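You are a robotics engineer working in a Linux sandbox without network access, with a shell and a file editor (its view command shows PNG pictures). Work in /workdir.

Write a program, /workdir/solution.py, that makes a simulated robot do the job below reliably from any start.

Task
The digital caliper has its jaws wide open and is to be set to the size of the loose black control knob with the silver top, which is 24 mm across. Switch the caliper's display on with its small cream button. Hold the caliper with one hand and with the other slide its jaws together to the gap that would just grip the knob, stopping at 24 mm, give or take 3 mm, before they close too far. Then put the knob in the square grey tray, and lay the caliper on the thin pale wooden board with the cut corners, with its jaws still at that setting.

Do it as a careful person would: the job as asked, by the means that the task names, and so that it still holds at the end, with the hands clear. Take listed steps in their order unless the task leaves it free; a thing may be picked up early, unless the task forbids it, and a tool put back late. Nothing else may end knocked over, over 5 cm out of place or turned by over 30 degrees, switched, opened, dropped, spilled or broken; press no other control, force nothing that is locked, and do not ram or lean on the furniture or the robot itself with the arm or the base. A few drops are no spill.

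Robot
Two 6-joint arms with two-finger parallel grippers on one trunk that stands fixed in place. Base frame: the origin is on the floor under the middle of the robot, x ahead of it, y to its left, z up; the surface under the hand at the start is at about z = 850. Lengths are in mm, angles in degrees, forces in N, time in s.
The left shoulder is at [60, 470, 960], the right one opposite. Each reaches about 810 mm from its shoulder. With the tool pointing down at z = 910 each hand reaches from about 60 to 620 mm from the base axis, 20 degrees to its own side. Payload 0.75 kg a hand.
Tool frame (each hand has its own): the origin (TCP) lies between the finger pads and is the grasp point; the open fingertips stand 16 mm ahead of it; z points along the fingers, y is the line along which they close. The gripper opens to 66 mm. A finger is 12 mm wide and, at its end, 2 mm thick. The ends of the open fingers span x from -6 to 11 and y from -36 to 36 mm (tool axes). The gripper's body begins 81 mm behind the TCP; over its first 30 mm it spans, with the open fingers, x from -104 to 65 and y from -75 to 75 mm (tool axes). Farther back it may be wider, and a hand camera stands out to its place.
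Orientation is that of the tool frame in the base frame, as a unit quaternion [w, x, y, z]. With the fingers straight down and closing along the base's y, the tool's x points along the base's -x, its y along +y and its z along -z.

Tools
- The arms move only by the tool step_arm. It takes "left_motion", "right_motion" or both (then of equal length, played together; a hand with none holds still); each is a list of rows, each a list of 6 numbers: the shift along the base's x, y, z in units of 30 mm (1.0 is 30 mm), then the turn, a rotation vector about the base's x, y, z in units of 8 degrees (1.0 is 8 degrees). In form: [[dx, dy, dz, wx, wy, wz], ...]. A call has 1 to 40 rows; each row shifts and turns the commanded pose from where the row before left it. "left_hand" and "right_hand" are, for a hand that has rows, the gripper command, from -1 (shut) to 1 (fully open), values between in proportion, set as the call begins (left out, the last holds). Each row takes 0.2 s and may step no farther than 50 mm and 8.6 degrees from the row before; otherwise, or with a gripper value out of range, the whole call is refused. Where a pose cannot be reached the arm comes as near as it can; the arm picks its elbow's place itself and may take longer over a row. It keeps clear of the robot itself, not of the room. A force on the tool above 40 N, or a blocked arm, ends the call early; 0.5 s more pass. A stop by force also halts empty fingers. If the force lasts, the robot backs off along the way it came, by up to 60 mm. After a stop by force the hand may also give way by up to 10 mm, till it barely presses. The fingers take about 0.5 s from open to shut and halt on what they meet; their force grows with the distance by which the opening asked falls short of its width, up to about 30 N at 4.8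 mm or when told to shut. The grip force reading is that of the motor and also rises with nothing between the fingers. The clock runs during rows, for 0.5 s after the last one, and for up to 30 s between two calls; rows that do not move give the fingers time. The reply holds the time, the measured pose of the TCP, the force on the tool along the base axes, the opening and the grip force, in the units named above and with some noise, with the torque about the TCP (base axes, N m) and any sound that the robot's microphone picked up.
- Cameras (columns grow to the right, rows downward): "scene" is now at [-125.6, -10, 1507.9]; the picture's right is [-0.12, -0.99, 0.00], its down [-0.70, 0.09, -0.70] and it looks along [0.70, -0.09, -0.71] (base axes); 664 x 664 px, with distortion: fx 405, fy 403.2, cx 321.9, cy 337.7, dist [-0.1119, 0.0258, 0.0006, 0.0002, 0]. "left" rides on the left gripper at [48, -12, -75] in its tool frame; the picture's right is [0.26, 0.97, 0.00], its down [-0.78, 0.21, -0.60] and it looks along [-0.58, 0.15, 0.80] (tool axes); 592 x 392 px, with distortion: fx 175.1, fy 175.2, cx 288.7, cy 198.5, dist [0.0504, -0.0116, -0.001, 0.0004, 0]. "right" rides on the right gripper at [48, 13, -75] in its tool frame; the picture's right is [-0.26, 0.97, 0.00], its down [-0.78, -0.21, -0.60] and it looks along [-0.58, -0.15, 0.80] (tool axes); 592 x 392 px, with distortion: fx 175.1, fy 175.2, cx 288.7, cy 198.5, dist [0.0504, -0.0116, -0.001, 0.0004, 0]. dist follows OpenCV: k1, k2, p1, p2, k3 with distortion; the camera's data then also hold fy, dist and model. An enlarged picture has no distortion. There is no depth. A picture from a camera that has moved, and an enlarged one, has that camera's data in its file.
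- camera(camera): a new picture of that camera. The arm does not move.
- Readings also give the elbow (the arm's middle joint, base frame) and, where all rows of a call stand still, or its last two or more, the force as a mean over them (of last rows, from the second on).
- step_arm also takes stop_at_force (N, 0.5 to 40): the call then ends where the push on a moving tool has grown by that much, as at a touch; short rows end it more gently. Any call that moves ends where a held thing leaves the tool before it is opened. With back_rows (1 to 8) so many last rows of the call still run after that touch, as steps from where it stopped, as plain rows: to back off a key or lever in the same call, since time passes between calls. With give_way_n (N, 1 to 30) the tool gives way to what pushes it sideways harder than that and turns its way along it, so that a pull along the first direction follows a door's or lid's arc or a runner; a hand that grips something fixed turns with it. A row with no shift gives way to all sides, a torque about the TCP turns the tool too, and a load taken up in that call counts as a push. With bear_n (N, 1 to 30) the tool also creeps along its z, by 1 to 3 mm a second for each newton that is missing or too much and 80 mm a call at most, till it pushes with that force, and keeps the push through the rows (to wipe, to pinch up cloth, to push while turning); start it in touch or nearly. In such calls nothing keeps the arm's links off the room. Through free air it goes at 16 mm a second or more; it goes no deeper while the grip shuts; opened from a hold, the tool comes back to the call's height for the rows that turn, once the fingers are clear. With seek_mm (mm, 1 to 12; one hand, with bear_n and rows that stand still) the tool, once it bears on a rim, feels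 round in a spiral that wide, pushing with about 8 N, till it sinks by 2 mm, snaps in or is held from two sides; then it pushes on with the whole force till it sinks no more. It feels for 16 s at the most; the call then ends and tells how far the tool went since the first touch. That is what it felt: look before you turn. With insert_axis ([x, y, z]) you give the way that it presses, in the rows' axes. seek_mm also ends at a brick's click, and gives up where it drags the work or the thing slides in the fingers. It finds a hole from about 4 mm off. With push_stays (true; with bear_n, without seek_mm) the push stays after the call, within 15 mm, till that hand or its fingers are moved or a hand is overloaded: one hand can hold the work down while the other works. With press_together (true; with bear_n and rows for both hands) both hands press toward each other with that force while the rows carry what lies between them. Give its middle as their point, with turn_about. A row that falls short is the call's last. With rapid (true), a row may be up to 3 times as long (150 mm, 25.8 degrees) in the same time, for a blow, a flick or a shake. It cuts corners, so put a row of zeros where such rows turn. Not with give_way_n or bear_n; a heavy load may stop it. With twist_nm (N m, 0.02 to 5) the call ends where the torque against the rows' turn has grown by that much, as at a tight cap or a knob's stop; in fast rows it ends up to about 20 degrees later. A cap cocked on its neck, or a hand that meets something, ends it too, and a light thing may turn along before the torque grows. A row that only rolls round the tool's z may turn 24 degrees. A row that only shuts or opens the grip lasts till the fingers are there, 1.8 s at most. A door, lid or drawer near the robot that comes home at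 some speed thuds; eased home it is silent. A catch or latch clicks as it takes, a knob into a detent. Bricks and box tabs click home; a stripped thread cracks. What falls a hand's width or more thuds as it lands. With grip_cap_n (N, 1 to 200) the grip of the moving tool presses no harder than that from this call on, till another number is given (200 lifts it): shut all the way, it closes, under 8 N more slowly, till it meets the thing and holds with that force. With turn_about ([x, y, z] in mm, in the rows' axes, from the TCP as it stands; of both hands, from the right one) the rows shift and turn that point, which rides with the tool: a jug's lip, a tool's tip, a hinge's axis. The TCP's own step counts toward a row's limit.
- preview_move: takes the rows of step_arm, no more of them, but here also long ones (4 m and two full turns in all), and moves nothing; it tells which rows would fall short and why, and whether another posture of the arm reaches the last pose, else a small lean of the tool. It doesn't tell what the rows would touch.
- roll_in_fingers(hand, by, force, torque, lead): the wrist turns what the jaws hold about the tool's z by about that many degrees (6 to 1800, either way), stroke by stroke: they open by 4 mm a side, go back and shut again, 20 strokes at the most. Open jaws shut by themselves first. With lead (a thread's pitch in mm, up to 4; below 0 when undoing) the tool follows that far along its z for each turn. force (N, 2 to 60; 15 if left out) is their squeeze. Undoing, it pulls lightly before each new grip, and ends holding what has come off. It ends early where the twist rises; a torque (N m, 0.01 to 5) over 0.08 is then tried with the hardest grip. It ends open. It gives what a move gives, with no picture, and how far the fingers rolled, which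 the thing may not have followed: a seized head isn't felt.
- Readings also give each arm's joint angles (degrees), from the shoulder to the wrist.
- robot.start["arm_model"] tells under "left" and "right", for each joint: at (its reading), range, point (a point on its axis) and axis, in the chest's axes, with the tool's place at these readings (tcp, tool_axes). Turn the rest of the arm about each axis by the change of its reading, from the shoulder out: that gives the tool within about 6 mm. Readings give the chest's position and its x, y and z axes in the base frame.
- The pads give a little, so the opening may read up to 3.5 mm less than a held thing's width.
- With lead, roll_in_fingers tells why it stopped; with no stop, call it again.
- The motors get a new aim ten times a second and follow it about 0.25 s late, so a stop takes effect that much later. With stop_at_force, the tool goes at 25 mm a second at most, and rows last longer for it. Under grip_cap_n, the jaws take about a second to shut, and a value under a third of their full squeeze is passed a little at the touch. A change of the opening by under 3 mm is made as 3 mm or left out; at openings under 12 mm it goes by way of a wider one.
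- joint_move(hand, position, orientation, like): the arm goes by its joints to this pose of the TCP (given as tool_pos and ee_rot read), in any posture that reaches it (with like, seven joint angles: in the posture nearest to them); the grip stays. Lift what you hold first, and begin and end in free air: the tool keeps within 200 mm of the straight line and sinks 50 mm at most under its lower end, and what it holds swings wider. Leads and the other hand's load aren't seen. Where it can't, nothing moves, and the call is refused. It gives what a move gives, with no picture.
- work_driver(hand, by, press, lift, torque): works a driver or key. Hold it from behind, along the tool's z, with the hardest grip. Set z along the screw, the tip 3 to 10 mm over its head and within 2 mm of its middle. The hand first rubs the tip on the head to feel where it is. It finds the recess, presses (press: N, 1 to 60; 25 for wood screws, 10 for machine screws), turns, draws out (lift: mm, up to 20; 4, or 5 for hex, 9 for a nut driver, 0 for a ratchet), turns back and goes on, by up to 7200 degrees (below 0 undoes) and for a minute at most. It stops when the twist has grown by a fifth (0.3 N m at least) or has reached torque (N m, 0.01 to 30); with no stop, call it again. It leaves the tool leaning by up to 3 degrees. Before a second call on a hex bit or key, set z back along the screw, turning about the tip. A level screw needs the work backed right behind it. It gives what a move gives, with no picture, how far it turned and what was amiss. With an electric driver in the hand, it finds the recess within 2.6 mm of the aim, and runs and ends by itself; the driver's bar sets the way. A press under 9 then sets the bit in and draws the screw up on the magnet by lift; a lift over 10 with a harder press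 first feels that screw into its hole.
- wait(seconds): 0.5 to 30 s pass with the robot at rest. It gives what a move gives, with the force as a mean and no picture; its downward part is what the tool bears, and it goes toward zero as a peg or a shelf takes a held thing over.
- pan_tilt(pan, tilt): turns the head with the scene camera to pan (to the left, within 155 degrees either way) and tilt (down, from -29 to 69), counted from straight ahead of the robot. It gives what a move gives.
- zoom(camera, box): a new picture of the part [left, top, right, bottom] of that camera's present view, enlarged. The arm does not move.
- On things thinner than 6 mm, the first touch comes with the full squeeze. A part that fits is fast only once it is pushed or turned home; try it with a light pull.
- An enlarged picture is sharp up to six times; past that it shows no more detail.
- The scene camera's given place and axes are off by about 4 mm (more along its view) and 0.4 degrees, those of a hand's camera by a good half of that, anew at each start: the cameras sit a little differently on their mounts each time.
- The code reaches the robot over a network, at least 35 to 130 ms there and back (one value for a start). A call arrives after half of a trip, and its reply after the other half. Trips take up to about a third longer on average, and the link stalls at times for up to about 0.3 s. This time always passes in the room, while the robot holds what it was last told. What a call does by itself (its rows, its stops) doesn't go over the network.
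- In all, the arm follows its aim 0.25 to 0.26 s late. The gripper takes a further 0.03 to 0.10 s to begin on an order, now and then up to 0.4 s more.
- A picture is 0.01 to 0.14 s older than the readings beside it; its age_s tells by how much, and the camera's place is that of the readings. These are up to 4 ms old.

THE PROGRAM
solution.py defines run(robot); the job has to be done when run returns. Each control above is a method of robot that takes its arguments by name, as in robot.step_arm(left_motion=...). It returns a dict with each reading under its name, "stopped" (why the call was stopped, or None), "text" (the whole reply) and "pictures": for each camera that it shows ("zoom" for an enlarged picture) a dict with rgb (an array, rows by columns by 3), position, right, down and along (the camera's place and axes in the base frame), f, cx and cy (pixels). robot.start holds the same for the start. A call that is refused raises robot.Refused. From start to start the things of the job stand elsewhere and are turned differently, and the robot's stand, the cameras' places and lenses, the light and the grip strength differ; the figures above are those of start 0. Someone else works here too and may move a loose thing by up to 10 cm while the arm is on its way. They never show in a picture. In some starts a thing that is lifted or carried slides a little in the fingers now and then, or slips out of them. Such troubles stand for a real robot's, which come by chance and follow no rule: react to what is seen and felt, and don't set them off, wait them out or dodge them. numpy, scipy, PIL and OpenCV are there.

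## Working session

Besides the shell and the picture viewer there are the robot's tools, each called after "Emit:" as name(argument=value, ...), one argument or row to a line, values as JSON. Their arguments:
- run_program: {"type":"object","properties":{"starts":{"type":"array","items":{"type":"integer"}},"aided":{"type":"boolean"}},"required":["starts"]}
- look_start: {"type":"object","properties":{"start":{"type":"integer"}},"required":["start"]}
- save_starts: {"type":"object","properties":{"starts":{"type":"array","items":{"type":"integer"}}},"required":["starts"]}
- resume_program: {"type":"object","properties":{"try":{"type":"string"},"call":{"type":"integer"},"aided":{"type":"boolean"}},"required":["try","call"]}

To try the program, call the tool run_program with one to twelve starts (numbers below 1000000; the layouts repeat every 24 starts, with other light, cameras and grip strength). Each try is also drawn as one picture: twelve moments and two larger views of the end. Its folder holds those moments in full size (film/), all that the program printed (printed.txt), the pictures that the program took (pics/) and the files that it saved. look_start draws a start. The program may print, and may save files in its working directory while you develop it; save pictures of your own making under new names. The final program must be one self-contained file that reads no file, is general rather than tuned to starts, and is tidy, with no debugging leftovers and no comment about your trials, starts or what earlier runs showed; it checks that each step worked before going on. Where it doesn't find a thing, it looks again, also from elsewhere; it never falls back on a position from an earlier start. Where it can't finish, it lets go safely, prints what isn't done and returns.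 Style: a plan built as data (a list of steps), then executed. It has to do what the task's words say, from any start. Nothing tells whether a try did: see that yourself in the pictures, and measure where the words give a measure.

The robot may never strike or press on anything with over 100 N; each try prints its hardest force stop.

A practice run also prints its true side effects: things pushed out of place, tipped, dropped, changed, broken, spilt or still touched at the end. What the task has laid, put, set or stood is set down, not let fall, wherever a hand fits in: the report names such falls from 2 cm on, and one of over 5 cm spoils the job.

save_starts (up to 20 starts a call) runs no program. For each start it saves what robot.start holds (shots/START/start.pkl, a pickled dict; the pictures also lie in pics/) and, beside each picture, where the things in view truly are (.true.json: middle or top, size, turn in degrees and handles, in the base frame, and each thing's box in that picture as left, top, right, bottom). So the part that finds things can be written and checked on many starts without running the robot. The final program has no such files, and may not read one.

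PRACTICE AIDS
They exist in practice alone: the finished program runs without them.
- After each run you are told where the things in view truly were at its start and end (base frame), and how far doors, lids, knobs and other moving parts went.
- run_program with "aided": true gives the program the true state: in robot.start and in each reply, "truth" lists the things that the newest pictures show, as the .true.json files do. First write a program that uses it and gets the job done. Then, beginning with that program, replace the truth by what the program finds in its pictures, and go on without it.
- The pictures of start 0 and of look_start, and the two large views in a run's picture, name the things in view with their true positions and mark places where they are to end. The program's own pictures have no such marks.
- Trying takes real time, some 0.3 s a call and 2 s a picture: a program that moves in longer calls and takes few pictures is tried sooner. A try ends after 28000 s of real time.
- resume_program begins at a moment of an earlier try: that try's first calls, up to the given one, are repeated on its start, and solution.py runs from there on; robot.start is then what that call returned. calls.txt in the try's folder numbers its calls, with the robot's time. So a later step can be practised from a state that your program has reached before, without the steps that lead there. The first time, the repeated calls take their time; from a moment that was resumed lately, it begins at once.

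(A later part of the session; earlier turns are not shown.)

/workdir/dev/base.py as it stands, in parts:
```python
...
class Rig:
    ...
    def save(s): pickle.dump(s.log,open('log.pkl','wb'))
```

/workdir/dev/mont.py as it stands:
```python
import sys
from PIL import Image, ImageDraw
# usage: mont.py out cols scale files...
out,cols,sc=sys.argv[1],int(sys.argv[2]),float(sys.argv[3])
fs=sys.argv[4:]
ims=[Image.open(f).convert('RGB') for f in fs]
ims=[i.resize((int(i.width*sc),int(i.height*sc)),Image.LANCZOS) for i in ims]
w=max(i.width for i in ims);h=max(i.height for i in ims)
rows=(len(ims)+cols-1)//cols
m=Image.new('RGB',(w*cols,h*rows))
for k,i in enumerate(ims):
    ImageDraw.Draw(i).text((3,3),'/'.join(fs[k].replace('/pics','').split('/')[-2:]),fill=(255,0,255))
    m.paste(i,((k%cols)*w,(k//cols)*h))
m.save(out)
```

Emit:
run_program(
  starts=[0,1,2,3,4,5,6,7,8,9,10,11],
  aided=true,
)

```text
start 0: the program ran to its end; ended at 5 s after 6 calls; force stops 0; side effects: none; picture: runs/006_start0/film.png
truly, at the start (base frame, mm): digital caliper middle [347.0, -24.0, 853.0], turned -90.0 degrees; caliper slider middle [359.0, -20.0, 857.0], slid to 70.0 (shut 0.0, open 149.0); spare control knob middle [450.0, 100.0, 857.0], turned -90.0 degrees; grey tray top [480.0, 200.0, 854.0], turned -90.0 degrees; maple cover blank middle [291.0, -307.0, 854.0], turned 19.0 degrees; grey tray middle [480.0, 200.0, 862.0], turned -90.0 degrees; soldering jig middle [540.0, 20.0, 864.0], turned -75.0 degrees; pot nut spanner middle [480.0, 325.0, 851.0], turned -88.0 degrees; white guitar pick middle [528.0, 295.0, 851.0], turned -86.0 degrees; orange guitar pick middle [528.0, 335.0, 851.0], turned -122.0 degrees; steel bridge plate middle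 [645.0, 10.0, 857.0], turned -98.0 degrees
truly, at the end (base frame, mm): caliper power button middle [350.0, -22.0, 864.0], slid to -0.0 (shut 0.0, open 1.0); digital caliper middle [347.0, -24.0, 853.0], turned -90.0 degrees; caliper slider middle [359.0, -20.0, 857.0], slid to 70.0 (shut 0.0, open 149.0); spare control knob middle [450.0, 100.0, 857.0], turned -90.0 degrees; grey tray top [480.0, 200.0, 854.0], turned -90.0 degrees; maple cover blank middle [291.0, -307.0, 854.0], turned 19.0 degrees; spare guitar neck middle [505.0, -453.0, 863.0], turned -90.0 degrees; pot nut spanner middle [480.0, 325.0, 851.0], turned -88.0 degrees; brass wire brush middle [532.0, 519.0, 862.0], turned -98.0 degrees; orange guitar pick middle [528.0, 335.0, 851.0], turned -122.0 degrees; white guitar pick middle [528.0, 295.0, 851.0], turned -86.0 degrees; kitchen scale tare button middle [594.0, -425.0, 869.0], slid to -0.0 (shut 0.0, open 2.0); long fret stone middle [575.0, -535.0, 856.0], turned -86.0 degrees; grey tray middle [480.0, 200.0, 862.0], turned -90.0 degrees; yoghurt cup middle [584.0, 594.0, 877.0], turned -160.0 degrees; green screwdriver middle [568.0, -695.0, 858.0], turned -85.0 degrees
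truly, parts that move: caliper slider slides from 0 (shut) to 149 (open) mm: 70 at the start, 70 to 70 on the way, 70 at the end; kitchen scale tare button slides from 0 (shut) to 2 (open) mm: -0 at the start, -0 to -0 on the way, -0 at the end; caliper power button slides from 0 (shut) to 1 (open) mm: -0 at the start, -0 to -0 on the way, -0 at the end
dict_keys([])

start 1: the program crashed; ended at 5 s after 5 calls; force stops 0; side effects: none; picture: runs/006_start1/film.png
truly, at the start (base frame, mm): digital caliper middle [331.0, -18.0, 853.0], turned -95.0 degrees; caliper slider middle [342.0, -15.0, 857.0], slid to 70.0 (shut 0.0, open 149.0); spare control knob middle [449.0, 92.0, 857.0], turned 19.0 degrees; grey tray top [552.0, 136.0, 854.0], turned -113.0 degrees; maple cover blank middle [357.0, -356.0, 854.0], turned 4.0 degrees; soldering jig middle [540.0, -30.0, 864.0], turned -75.0 degrees; pot nut spanner middle [480.0, 275.0, 851.0], turned -88.0 degrees; grey tray middle [552.0, 136.0, 862.0], turned -113.0 degrees; white guitar pick middle [528.0, 245.0, 851.0], turned -85.0 degrees; orange guitar pick middle [528.0, 285.0, 851.0], turned -121.0 degrees
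truly, at the end (base frame, mm): digital caliper middle [331.0, -18.0, 853.0], turned -95.0 degrees; caliper slider middle [342.0, -15.0, 857.0], slid to 70.0 (shut 0.0, open 149.0); spare control knob middle [449.0, 92.0, 857.0], turned 19.0 degrees; grey tray top [552.0, 136.0, 854.0], turned -113.0 degrees; maple cover blank middle [357.0, -356.0, 854.0], turned 4.0 degrees; spare guitar neck middle [505.0, -503.0, 863.0], turned -90.0 degrees; brass wire brush middle [532.0, 469.0, 862.0], turned -97.0 degrees; pot nut spanner middle [480.0, 275.0, 851.0], turned -88.0 degrees; orange guitar pick middle [528.0, 285.0, 851.0], turned -121.0 degrees; kitchen scale tare button middle [594.0, -475.0, 869.0], slid to -0.0 (shut 0.0, open 2.0); yoghurt cup middle [584.0, 545.0, 877.0], turned -160.0 degrees; plastic template middle [308.0, 610.0, 731.0], turned -90.0 degrees; white guitar pick middle [528.0, 245.0, 851.0], turned -85.0 degrees; long fret stone middle [575.0, -585.0, 856.0], turned -86.0 degrees; white plastic strip middle [278.0, 686.0, 730.0], turned -90.0 degrees; green screwdriver middle [568.0, -745.0, 858.0], turned -85.0 degrees
truly, parts that move: caliper slider slides from 0 (shut) to 149 (open) mm: 70 at the start, 70 to 70 on the way, 70 at the end; caliper power button slides from 0 (shut) to 1 (open) mm: -0 at the start, -0 to -0 on the way, -0 at the end; kitchen scale tare button slides from 0 (shut) to 2 (open) mm: -0 at the start, -0 to -0 on the way, -0 at the end
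dict_keys([])
Traceback (most recent call last):
  File "solution.py", line 62, in run
    g.zoom('scene',(np.array(T['grey tray']['centre'])+T['spare control knob']['centre'])/2,65,'tray')
                             ~^^^^^^^^^^^^^
KeyError: 'grey tray'

start 2: the program ran to its end; ended at 5 s after 6 calls; force stops 0; side effects: none; picture: runs/006_start2/film.png
truly, at the start (base frame, mm): digital caliper middle [397.0, -24.0, 853.0], turned -90.0 degrees; caliper slider middle [409.0, -20.0, 857.0], slid to 70.0 (shut 0.0, open 149.0); spare control knob middle [500.0, 100.0, 857.0], turned -90.0 degrees; grey tray top [572.0, 193.0, 854.0], turned 97.0 degrees; maple cover blank middle [425.0, -248.0, 854.0], turned -121.0 degrees; grey tray middle [572.0, 193.0, 862.0], turned 97.0 degrees; soldering jig middle [590.0, 20.0, 864.0], turned -75.0 degrees; pot nut spanner middle [530.0, 325.0, 851.0], turned -88.0 degrees; white guitar pick middle [578.0, 295.0, 851.0], turned -86.0 degrees
truly, at the end (base frame, mm): caliper power button middle [400.0, -22.0, 864.0], slid to -0.0 (shut 0.0, open 1.0); digital caliper middle [397.0, -24.0, 853.0], turned -90.0 degrees; caliper slider middle [409.0, -20.0, 857.0], slid to 70.0 (shut 0.0, open 149.0); spare control knob middle [500.0, 100.0, 857.0], turned -90.0 degrees; grey tray top [572.0, 193.0, 854.0], turned 97.0 degrees; maple cover blank middle [425.0, -248.0, 854.0], turned -121.0 degrees; spare guitar neck middle [555.0, -453.0, 863.0], turned -90.0 degrees; pot nut spanner middle [530.0, 325.0, 851.0], turned -88.0 degrees; brass wire brush middle [582.0, 519.0, 862.0], turned -98.0 degrees; orange guitar pick middle [578.0, 335.0, 851.0], turned -122.0 degrees; white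 guitar pick middle [578.0, 295.0, 851.0], turned -86.0 degrees; kitchen scale tare button middle [644.0, -425.0, 869.0], slid to -0.0 (shut 0.0, open 2.0); long fret stone middle [625.0, -535.0, 856.0], turned -86.0 degrees; plastic template middle [359.0, 660.0, 731.0], turned -90.0 degrees; yoghurt cup middle [634.0, 594.0, 877.0], turned -160.0 degrees; grey tray middle [572.0, 193.0, 862.0], turned 97.0 degrees
truly, parts that move: caliper slider slides from 0 (shut) to 149 (open) mm: 70 at the start, 70 to 70 on the way, 70 at the end; filter pointer knob turns from 0 (shut) to 150 (open) degrees: 135 at the start, 135 to 135 on the way, 135 at the end; caliper power button slides from 0 (shut) to 1 (open) mm: -0 at the start, -0 to -0 on the way, -0 at the end; kitchen scale tare button slides from 0 (shut) to 2 (open) mm: -0 at the start, -0 to -0 on the way, -0 at the end
dict_keys([])

start 3: the program ran to its end; ended at 5 s after 6 calls; force stops 0; side effects: none; picture: runs/006_start3/film.png
truly, at the start (base frame, mm): digital caliper middle [341.0, -47.0, 853.0], turned -99.0 degrees; caliper slider middle [353.0, -45.0, 857.0], slid to 70.0 (shut 0.0, open 149.0); spare control knob middle [450.0, 50.0, 857.0], turned -90.0 degrees; grey tray top [475.0, 139.0, 854.0], turned -15.0 degrees; maple cover blank middle [264.0, -272.0, 854.0], turned 155.0 degrees; grey tray middle [475.0, 139.0, 862.0], turned -15.0 degrees; soldering jig middle [540.0, -30.0, 864.0], turned -75.0 degrees; pot nut spanner middle [480.0, 275.0, 851.0], turned -88.0 degrees; white guitar pick middle [528.0, 245.0, 851.0], turned -86.0 degrees; orange guitar pick middle [528.0, 285.0, 851.0], turned -122.0 degrees
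truly, at the end (base frame, mm): caliper power button middle [344.0, -46.0, 864.0], slid to -0.0 (shut 0.0, open 1.0); digital caliper middle [341.0, -47.0, 853.0], turned -99.0 degrees; caliper slider middle [353.0, -45.0, 857.0], slid to 70.0 (shut 0.0, open 149.0); spare control knob middle [450.0, 50.0, 857.0], turned -90.0 degrees; grey tray top [475.0, 139.0, 854.0], turned -15.0 degrees; maple cover blank middle [264.0, -272.0, 854.0], turned 155.0 degrees; spare guitar neck middle [505.0, -503.0, 863.0], turned -90.0 degrees; brass wire brush middle [532.0, 469.0, 862.0], turned -98.0 degrees; pot nut spanner middle [480.0, 275.0, 851.0], turned -88.0 degrees; orange guitar pick middle [528.0, 285.0, 851.0], turned -122.0 degrees; kitchen scale tare button middle [594.0, -475.0, 869.0], slid to -0.0 (shut 0.0, open 2.0); yoghurt cup middle [584.0, 544.0, 877.0], turned -160.0 degrees; white guitar pick middle [528.0, 245.0, 851.0], turned -86.0 degrees; plastic template middle [309.0, 610.0, 731.0], turned -90.0 degrees; long fret stone middle [575.0, -585.0, 856.0], turned -86.0 degrees; grey tray middle [475.0, 139.0, 862.0], turned -15.0 degrees
truly, parts that move: caliper slider slides from 0 (shut) to 149 (open) mm: 70 at the start, 70 to 70 on the way, 70 at the end; filter pointer knob turns from 0 (shut) to 150 (open) degrees: 135 at the start, 135 to 135 on the way, 135 at the end; bass tone knob turns from 0 (shut) to 300 (open) degrees: 250 at the start, 250 to 250 on the way, 250 at the end; caliper power button slides from 0 (shut) to 1 (open) mm: -0 at the start, -0 to -0 on the way, -0 at the end; kitchen scale tare button slides from 0 (shut) to 2 (open) mm: -0 at the start, -0 to -0 on the way, -0 at the end
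dict_keys([])

start 4: the program ran to its end; ended at 5 s after 6 calls; force stops 0; side effects: none; picture: runs/006_start4/film.png
truly, at the start (base frame, mm): digital caliper middle [397.0, -24.0, 853.0], turned -90.0 degrees; caliper slider middle [409.0, -20.0, 857.0], slid to 70.0 (shut 0.0, open 149.0); spare control knob middle [500.0, 100.0, 857.0], turned -90.0 degrees; grey tray top [548.0, 196.0, 854.0], turned 8.0 degrees; maple cover blank middle [341.0, -304.0, 854.0], turned 147.0 degrees; grey tray middle [548.0, 196.0, 862.0], turned 8.0 degrees; pot nut spanner middle [530.0, 325.0, 851.0], turned -88.0 degrees; soldering jig middle [590.0, 20.0, 864.0], turned -75.0 degrees; white guitar pick middle [578.0, 295.0, 851.0], turned -86.0 degrees
truly, at the end (base frame, mm): digital caliper middle [397.0, -24.0, 853.0], turned -90.0 degrees; caliper slider middle [409.0, -20.0, 857.0], slid to 70.0 (shut 0.0, open 149.0); spare control knob middle [500.0, 100.0, 857.0], turned -90.0 degrees; grey tray top [548.0, 196.0, 854.0], turned 8.0 degrees; maple cover blank middle [341.0, -304.0, 854.0], turned 147.0 degrees; spare guitar neck middle [555.0, -453.0, 863.0], turned -90.0 degrees; pot nut spanner middle [530.0, 325.0, 851.0], turned -88.0 degrees; brass wire brush middle [582.0, 519.0, 862.0], turned -98.0 degrees; orange guitar pick middle [578.0, 335.0, 851.0], turned -122.0 degrees; white guitar pick middle [578.0, 295.0, 851.0], turned -86.0 degrees; plastic template middle [359.0, 660.0, 731.0], turned -90.0 degrees; kitchen scale tare button middle [644.0, -425.0, 869.0], slid to -0.0 (shut 0.0, open 2.0); long fret stone middle [625.0, -535.0, 856.0], turned -86.0 degrees; grey tray middle [548.0, 196.0, 862.0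], turned 8.0 degrees; yoghurt cup middle [634.0, 594.0, 877.0], turned -160.0 degrees; green screwdriver middle [618.0, -695.0, 858.0], turned -85.0 degrees
truly, parts that move: caliper slider slides from 0 (shut) to 149 (open) mm: 70 at the start, 70 to 70 on the way, 70 at the end; caliper power button slides from 0 (shut) to 1 (open) mm: -0 at the start, -0 to -0 on the way, -0 at the end; kitchen scale tare button slides from 0 (shut) to 2 (open) mm: -0 at the start, -0 to -0 on the way, -0 at the end
dict_keys([])

start 5: the program ran to its end; ended at 5 s after 6 calls; force stops 0; side effects: none; picture: runs/006_start5/film.png
truly, at the start (base frame, mm): digital caliper middle [348.0, 26.0, 853.0], turned -90.0 degrees; caliper slider middle [359.0, 30.0, 857.0], slid to 70.0 (shut 0.0, open 149.0); spare control knob middle [450.0, 150.0, 857.0], turned -90.0 degrees; grey tray top [457.0, 251.0, 854.0], turned 7.0 degrees; maple cover blank middle [327.0, -227.0, 854.0], turned 10.0 degrees; grey tray middle [457.0, 251.0, 862.0], turned 7.0 degrees; soldering jig middle [540.0, 70.0, 864.0], turned -75.0 degrees; pot nut spanner middle [480.0, 375.0, 851.0], turned -88.0 degrees; white guitar pick middle [528.0, 345.0, 851.0], turned -86.0 degrees; orange guitar pick middle [528.0, 385.0, 851.0], turned -122.0 degrees
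truly, at the end (base frame, mm): digital caliper middle [348.0, 26.0, 853.0], turned -90.0 degrees; caliper slider middle [359.0, 30.0, 857.0], slid to 70.0 (shut 0.0, open 149.0); spare control knob middle [450.0, 150.0, 857.0], turned -90.0 degrees; grey tray top [457.0, 251.0, 854.0], turned 7.0 degrees; maple cover blank middle [327.0, -227.0, 854.0], turned 10.0 degrees; pot nut spanner middle [480.0, 375.0, 851.0], turned -88.0 degrees; spare guitar neck middle [505.0, -403.0, 863.0], turned -90.0 degrees; orange guitar pick middle [528.0, 385.0, 851.0], turned -122.0 degrees; grey tray middle [457.0, 251.0, 862.0], turned 7.0 degrees; white guitar pick middle [528.0, 345.0, 851.0], turned -86.0 degrees; brass wire brush middle [532.0, 569.0, 862.0], turned -98.0 degrees; long fret stone middle [575.0, -485.0, 856.0], turned -86.0 degrees; kitchen scale tare button middle [594.0, -375.0, 869.0], slid to -0.0 (shut 0.0, open 2.0); green screwdriver middle [568.0, -645.0, 858.0], turned -85.0 degrees; orange screwdriver middle [613.0, -635.0, 858.0], turned -85.0 degrees; silver jack plug middle [708.0, 374.0, 1053.0], turned -90.0 degrees
truly, parts that move: caliper slider slides from 0 (shut) to 149 (open) mm: 70 at the start, 70 to 70 on the way, 70 at the end; kitchen scale tare button slides from 0 (shut) to 2 (open) mm: -0 at the start, -0 to -0 on the way, -0 at the end; caliper power button slides from 0 (shut) to 1 (open) mm: -0 at the start, -0 to -0 on the way, -0 at the end
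dict_keys([])

start 6: the program ran to its end; ended at 5 s after 6 calls; force stops 0; side effects: none; picture: runs/006_start6/film.png
truly, at the start (base frame, mm): digital caliper middle [363.0, 74.0, 853.0], turned 1.0 degrees; caliper slider middle [359.0, 85.0, 857.0], slid to 70.0 (shut 0.0, open 149.0); spare control knob middle [450.0, 140.0, 857.0], turned 152.0 degrees; grey tray top [506.0, 245.0, 854.0], turned 155.0 degrees; maple cover blank middle [372.0, -290.0, 854.0], turned -101.0 degrees; grey tray middle [506.0, 245.0, 862.0], turned 155.0 degrees; soldering jig middle [540.0, 70.0, 864.0], turned -75.0 degrees; pot nut spanner middle [480.0, 375.0, 851.0], turned -88.0 degrees; white guitar pick middle [528.0, 345.0, 851.0], turned -86.0 degrees; orange guitar pick middle [528.0, 385.0, 851.0], turned -122.0 degrees
truly, at the end (base frame, mm): caliper power button middle [361.0, 76.0, 864.0], slid to -0.0 (shut 0.0, open 1.0); digital caliper middle [363.0, 74.0, 853.0], turned 1.0 degrees; caliper slider middle [359.0, 85.0, 857.0], slid to 70.0 (shut 0.0, open 149.0); spare control knob middle [450.0, 140.0, 857.0], turned 152.0 degrees; grey tray top [506.0, 245.0, 854.0], turned 155.0 degrees; maple cover blank middle [372.0, -290.0, 854.0], turned -101.0 degrees; pot nut spanner middle [480.0, 375.0, 851.0], turned -88.0 degrees; spare guitar neck middle [505.0, -403.0, 863.0], turned -90.0 degrees; orange guitar pick middle [528.0, 385.0, 851.0], turned -122.0 degrees; white guitar pick middle [528.0, 345.0, 851.0], turned -86.0 degrees; brass wire brush middle [532.0, 569.0, 862.0], turned -98.0 degrees; long fret stone middle [575.0, -485.0, 856.0], turned -86.0 degrees; grey tray middle [506.0, 245.0, 862.0], turned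 155.0 degrees; kitchen scale tare button middle [594.0, -375.0, 869.0], slid to -0.0 (shut 0.0, open 2.0); green screwdriver middle [568.0, -645.0, 858.0], turned -85.0 degrees; yoghurt cup middle [584.0, 644.0, 877.0], turned -160.0 degrees
truly, parts that move: caliper slider slides from 0 (shut) to 149 (open) mm: 70 at the start, 70 to 70 on the way, 70 at the end; caliper power button slides from 0 (shut) to 1 (open) mm: -0 at the start, -0 to -0 on the way, -0 at the end; kitchen scale tare button slides from 0 (shut) to 2 (open) mm: -0 at the start, -0 to -0 on the way, -0 at the end
dict_keys([])

start 7: the program ran to its end; ended at 5 s after 6 calls; force stops 0; side effects: none; picture: runs/006_start7/film.png
truly, at the start (base frame, mm): digital caliper middle [397.0, -18.0, 853.0], turned -100.0 degrees; caliper slider middle [409.0, -16.0, 857.0], slid to 70.0 (shut 0.0, open 149.0); spare control knob middle [501.0, 80.0, 857.0], turned -32.0 degrees; grey tray top [545.0, 204.0, 854.0], turned 95.0 degrees; maple cover blank middle [347.0, -304.0, 854.0], turned -104.0 degrees; grey tray middle [545.0, 204.0, 862.0], turned 95.0 degrees; soldering jig middle [590.0, 20.0, 864.0], turned -75.0 degrees; pot nut spanner middle [530.0, 325.0, 851.0], turned -88.0 degrees; white guitar pick middle [578.0, 295.0, 851.0], turned -86.0 degrees
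truly, at the end (base frame, mm): caliper power button middle [400.0, -17.0, 864.0], slid to -0.0 (shut 0.0, open 1.0); digital caliper middle [397.0, -18.0, 853.0], turned -100.0 degrees; caliper slider middle [409.0, -16.0, 857.0], slid to 70.0 (shut 0.0, open 149.0); spare control knob middle [501.0, 80.0, 857.0], turned -32.0 degrees; grey tray top [545.0, 204.0, 854.0], turned 95.0 degrees; maple cover blank middle [347.0, -304.0, 854.0], turned -104.0 degrees; spare guitar neck middle [555.0, -453.0, 863.0], turned -90.0 degrees; pot nut spanner middle [530.0, 325.0, 851.0], turned -88.0 degrees; brass wire brush middle [582.0, 519.0, 862.0], turned -98.0 degrees; orange guitar pick middle [578.0, 335.0, 851.0], turned -122.0 degrees; white guitar pick middle [578.0, 295.0, 851.0], turned -86.0 degrees; kitchen scale tare button middle [644.0, -425.0, 869.0], slid to -0.0 (shut 0.0, open 2.0); long fret stone middle [625.0, -535.0, 856.0], turned -86.0 degrees; grey tray middle [545.0, 204.0, 862.0], turned 95.0 degrees; plastic template middle [359.0, 660.0, 731.0], turned -90.0 degrees; yoghurt cup middle [634.0, 594.0, 877.0], turned -160.0 degrees
truly, parts that move: caliper slider slides from 0 (shut) to 149 (open) mm: 70 at the start, 70 to 70 on the way, 70 at the end; filter pointer knob turns from 0 (shut) to 150 (open) degrees: 135 at the start, 135 to 135 on the way, 135 at the end; caliper power button slides from 0 (shut) to 1 (open) mm: -0 at the start, -0 to -0 on the way, -0 at the end; kitchen scale tare button slides from 0 (shut) to 2 (open) mm: -0 at the start, -0 to -0 on the way, -0 at the end
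dict_keys([])

start 8: the program ran to its end; ended at 5 s after 6 calls; force stops 0; side effects: none; picture: runs/006_start8/film.png
truly, at the start (base frame, mm): digital caliper middle [341.0, 41.0, 853.0], turned -80.0 degrees; caliper slider middle [351.0, 46.0, 857.0], slid to 70.0 (shut 0.0, open 149.0); spare control knob middle [456.0, 140.0, 857.0], turned 48.0 degrees; grey tray top [518.0, 244.0, 854.0], turned -106.0 degrees; maple cover blank middle [287.0, -208.0, 854.0], turned 0.0 degrees; soldering jig middle [540.0, 70.0, 864.0], turned -75.0 degrees; grey tray middle [518.0, 244.0, 862.0], turned -106.0 degrees; pot nut spanner middle [480.0, 375.0, 851.0], turned -88.0 degrees; white guitar pick middle [528.0, 345.0, 851.0], turned -86.0 degrees
truly, at the end (base frame, mm): caliper power button middle [343.0, 43.0, 864.0], slid to -0.0 (shut 0.0, open 1.0); digital caliper middle [341.0, 41.0, 853.0], turned -80.0 degrees; caliper slider middle [351.0, 46.0, 857.0], slid to 70.0 (shut 0.0, open 149.0); spare control knob middle [456.0, 140.0, 857.0], turned 48.0 degrees; grey tray top [518.0, 244.0, 854.0], turned -106.0 degrees; maple cover blank middle [287.0, -208.0, 854.0], turned 0.0 degrees; pot nut spanner middle [480.0, 375.0, 851.0], turned -88.0 degrees; spare guitar neck middle [505.0, -403.0, 863.0], turned -90.0 degrees; orange guitar pick middle [528.0, 385.0, 851.0], turned -122.0 degrees; white guitar pick middle [528.0, 345.0, 851.0], turned -86.0 degrees; brass wire brush middle [532.0, 569.0, 862.0], turned -98.0 degrees; long fret stone middle [575.0, -485.0, 856.0], turned -86.0 degrees; kitchen scale tare button middle [594.0, -375.0, 869.0], slid to -0.0 (shut 0.0, open 2.0); grey tray middle [518.0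, 244.0, 862.0], turned -106.0 degrees; green screwdriver middle [568.0, -645.0, 858.0], turned -85.0 degrees; yoghurt cup middle [584.0, 644.0, 877.0], turned -160.0 degrees
truly, parts that move: caliper slider slides from 0 (shut) to 149 (open) mm: 70 at the start, 70 to 70 on the way, 70 at the end; caliper power button slides from 0 (shut) to 1 (open) mm: -0 at the start, -0 to -0 on the way, -0 at the end; kitchen scale tare button slides from 0 (shut) to 2 (open) mm: -0 at the start, -0 to -0 on the way, -0 at the end
dict_keys([])

start 9: the program crashed; ended at 5 s after 5 calls; force stops 0; side effects: none; picture: runs/006_start9/film.png
truly, at the start (base frame, mm): digital caliper middle [397.0, -24.0, 853.0], turned -90.0 degrees; caliper slider middle [409.0, -20.0, 857.0], slid to 70.0 (shut 0.0, open 149.0); spare control knob middle [497.0, 111.0, 857.0], turned 116.0 degrees; grey tray top [598.0, 165.0, 854.0], turned -72.0 degrees; maple cover blank middle [358.0, -245.0, 854.0], turned -111.0 degrees; soldering jig middle [590.0, 20.0, 864.0], turned -75.0 degrees; grey tray middle [598.0, 165.0, 862.0], turned -72.0 degrees; pot nut spanner middle [530.0, 325.0, 851.0], turned -88.0 degrees; white guitar pick middle [578.0, 295.0, 851.0], turned -86.0 degrees
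truly, at the end (base frame, mm): digital caliper middle [397.0, -24.0, 853.0], turned -90.0 degrees; caliper slider middle [409.0, -20.0, 857.0], slid to 70.0 (shut 0.0, open 149.0); spare control knob middle [497.0, 111.0, 857.0], turned 116.0 degrees; grey tray top [598.0, 165.0, 854.0], turned -72.0 degrees; maple cover blank middle [358.0, -245.0, 854.0], turned -111.0 degrees; spare guitar neck middle [555.0, -453.0, 863.0], turned -90.0 degrees; pot nut spanner middle [530.0, 325.0, 851.0], turned -88.0 degrees; brass wire brush middle [582.0, 519.0, 862.0], turned -98.0 degrees; orange guitar pick middle [578.0, 335.0, 851.0], turned -122.0 degrees; white guitar pick middle [578.0, 295.0, 851.0], turned -86.0 degrees; kitchen scale tare button middle [644.0, -425.0, 869.0], slid to -0.0 (shut 0.0, open 2.0); plastic template middle [359.0, 660.0, 731.0], turned -90.0 degrees; long fret stone middle [625.0, -535.0, 856.0], turned -86.0 degrees; yoghurt cup middle [634.0, 594.0, 877.0], turned -160.0 degrees; filter pointer knob middle [618.0, 674.0, 894.0], turned to 135.0 degrees (shut 0.0, open 150.0); green screwdriver middle [618.0, -695.0, 858.0], turned -85.0 degrees
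truly, parts that move: caliper slider slides from 0 (shut) to 149 (open) mm: 70 at the start, 70 to 70 on the way, 70 at the end; filter pointer knob turns from 0 (shut) to 150 (open) degrees: 135 at the start, 135 to 135 on the way, 135 at the end; caliper power button slides from 0 (shut) to 1 (open) mm: -0 at the start, -0 to -0 on the way, -0 at the end; kitchen scale tare button slides from 0 (shut) to 2 (open) mm: -0 at the start, -0 to -0 on the way, -0 at the end
dict_keys([])
Traceback (most recent call last):
  File "solution.py", line 62, in run
    g.zoom('scene',(np.array(T['grey tray']['centre'])+T['spare control knob']['centre'])/2,65,'tray')
                             ~^^^^^^^^^^^^^
KeyError: 'grey tray'

start 10: the program ran to its end; ended at 5 s after 6 calls; force stops 0; side effects: none; picture: runs/006_start10/film.png
truly, at the start (base frame, mm): digital caliper middle [348.0, 26.0, 853.0], turned -90.0 degrees; caliper slider middle [359.0, 30.0, 857.0], slid to 70.0 (shut 0.0, open 149.0); spare control knob middle [450.0, 150.0, 857.0], turned -90.0 degrees; grey tray top [475.0, 244.0, 854.0], turned 156.0 degrees; maple cover blank middle [341.0, -201.0, 854.0], turned 8.0 degrees; grey tray middle [475.0, 244.0, 862.0], turned 156.0 degrees; soldering jig middle [540.0, 70.0, 864.0], turned -75.0 degrees; pot nut spanner middle [480.0, 375.0, 851.0], turned -88.0 degrees; white guitar pick middle [528.0, 345.0, 851.0], turned -85.0 degrees; orange guitar pick middle [528.0, 385.0, 851.0], turned -121.0 degrees; steel bridge plate middle [645.0, 60.0, 857.0], turned -98.0 degrees; amplifier volume knob middle [720.0, 328.0, 1053.0], turned to 0.0 degrees (shut 0.0, open 300.0); silver jack plug middle [708.0, 374.0, 1053.0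], turned -90.0 degrees
truly, at the end (base frame, mm): caliper power button middle [350.0, 28.0, 864.0], slid to -0.0 (shut 0.0, open 1.0); digital caliper middle [348.0, 26.0, 853.0], turned -90.0 degrees; caliper slider middle [359.0, 30.0, 857.0], slid to 70.0 (shut 0.0, open 149.0); spare control knob middle [450.0, 150.0, 857.0], turned -90.0 degrees; grey tray top [475.0, 244.0, 854.0], turned 156.0 degrees; maple cover blank middle [341.0, -201.0, 854.0], turned 8.0 degrees; pot nut spanner middle [480.0, 375.0, 851.0], turned -88.0 degrees; spare guitar neck middle [505.0, -403.0, 863.0], turned -90.0 degrees; orange guitar pick middle [528.0, 385.0, 851.0], turned -121.0 degrees; white guitar pick middle [528.0, 345.0, 851.0], turned -85.0 degrees; brass wire brush middle [532.0, 569.0, 862.0], turned -97.0 degrees; grey tray middle [475.0, 244.0, 862.0], turned 156.0 degrees; long fret stone middle [575.0, -485.0, 856.0], turned -86.0 degrees; kitchen scale tare button middle [594.0, -375.0, 869.0], slid to -0.0 (shut 0.0, open 2.0); green screwdriver middle [568.0, -645.0, 858.0], turned -85.0 degrees; yoghurt cup middle [584.0, 645.0, 877.0], turned -160.0 degrees
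truly, parts that move: caliper slider slides from 0 (shut) to 149 (open) mm: 70 at the start, 70 to 70 on the way, 70 at the end; amplifier volume knob turns from 0 (shut) to 300 (open) degrees: 0 at the start, 0 to 0 on the way, 0 at the end; caliper power button slides from 0 (shut) to 1 (open) mm: -0 at the start, -0 to -0 on the way, -0 at the end; kitchen scale tare button slides from 0 (shut) to 2 (open) mm: -0 at the start, -0 to -0 on the way, -0 at the end
dict_keys([])

start 11: the program ran to its end; ended at 5 s after 6 calls; force stops 0; side effects: none; picture: runs/006_start11/film.png
truly, at the start (base frame, mm): digital caliper middle [396.0, -11.0, 853.0], turned -109.0 degrees; caliper slider middle [408.0, -11.0, 857.0], slid to 70.0 (shut 0.0, open 149.0); spare control knob middle [502.0, 88.0, 857.0], turned 115.0 degrees; grey tray top [546.0, 190.0, 854.0], turned 8.0 degrees; maple cover blank middle [430.0, -285.0, 854.0], turned -63.0 degrees; grey tray middle [546.0, 190.0, 862.0], turned 8.0 degrees; pot nut spanner middle [530.0, 325.0, 851.0], turned -88.0 degrees; soldering jig middle [590.0, 20.0, 864.0], turned -75.0 degrees; white guitar pick middle [578.0, 295.0, 851.0], turned -86.0 degrees
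truly, at the end (base frame, mm): caliper power button middle [399.0, -10.0, 864.0], slid to -0.0 (shut 0.0, open 1.0); digital caliper middle [396.0, -11.0, 853.0], turned -109.0 degrees; caliper slider middle [408.0, -11.0, 857.0], slid to 70.0 (shut 0.0, open 149.0); spare control knob middle [502.0, 88.0, 857.0], turned 115.0 degrees; grey tray top [546.0, 190.0, 854.0], turned 8.0 degrees; maple cover blank middle [430.0, -285.0, 854.0], turned -63.0 degrees; spare guitar neck middle [555.0, -453.0, 863.0], turned -90.0 degrees; pot nut spanner middle [530.0, 325.0, 851.0], turned -88.0 degrees; brass wire brush middle [582.0, 519.0, 862.0], turned -98.0 degrees; orange guitar pick middle [578.0, 335.0, 851.0], turned -122.0 degrees; white guitar pick middle [578.0, 295.0, 851.0], turned -86.0 degrees; kitchen scale tare button middle [644.0, -425.0, 869.0], slid to -0.0 (shut 0.0, open 2.0); long fret stone middle [625.0, -535.0, 856.0], turned -86.0 degrees; plastic template middle [359.0, 660.0, 731.0], turned -90.0 degrees; grey tray middle [546.0, 190.0, 862.0], turned 8.0 degrees; yoghurt cup middle [634.0, 594.0, 877.0], turned -160.0 degrees
truly, parts that move: caliper slider slides from 0 (shut) to 149 (open) mm: 70 at the start, 70 to 70 on the way, 70 at the end; filter pointer knob turns from 0 (shut) to 150 (open) degrees: 135 at the start, 135 to 135 on the way, 135 at the end; caliper power button slides from 0 (shut) to 1 (open) mm: -0 at the start, -0 to -0 on the way, -0 at the end; kitchen scale tare button slides from 0 (shut) to 2 (open) mm: -0 at the start, -0 to -0 on the way, -0 at the end
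dict_keys([])
```

```bash
cd /workdir/runs; ls 006_start0/pics; python3 - <<'E'
from PIL import Image
im=Image.new('RGB',(560*3,270*4))
for s in range(12):
    a=Image.open(f'/workdir/runs/006_start{s}/pics/003_scene.png').crop((60,190,620,460))
    im.paste(a,((s%3)*560,(s//3)*270))
im.save('/tmp/a.png')
E
python3 ../dev/mont.py /tmp/b.png 4 0.6 006_start{0,2,3,4,6,7,8,11}/pics/005_zoom.png 006_start{0,2,3,6}/pics/006_zoom.png
```

```text
000_left.json
000_left.png
000_right.json
000_right.png
000_scene.json
000_scene.png
003_scene.json
003_scene.png
004_zoom.json
004_zoom.png
005_zoom.json
005_zoom.png
006_zoom.json
006_zoom.png
```

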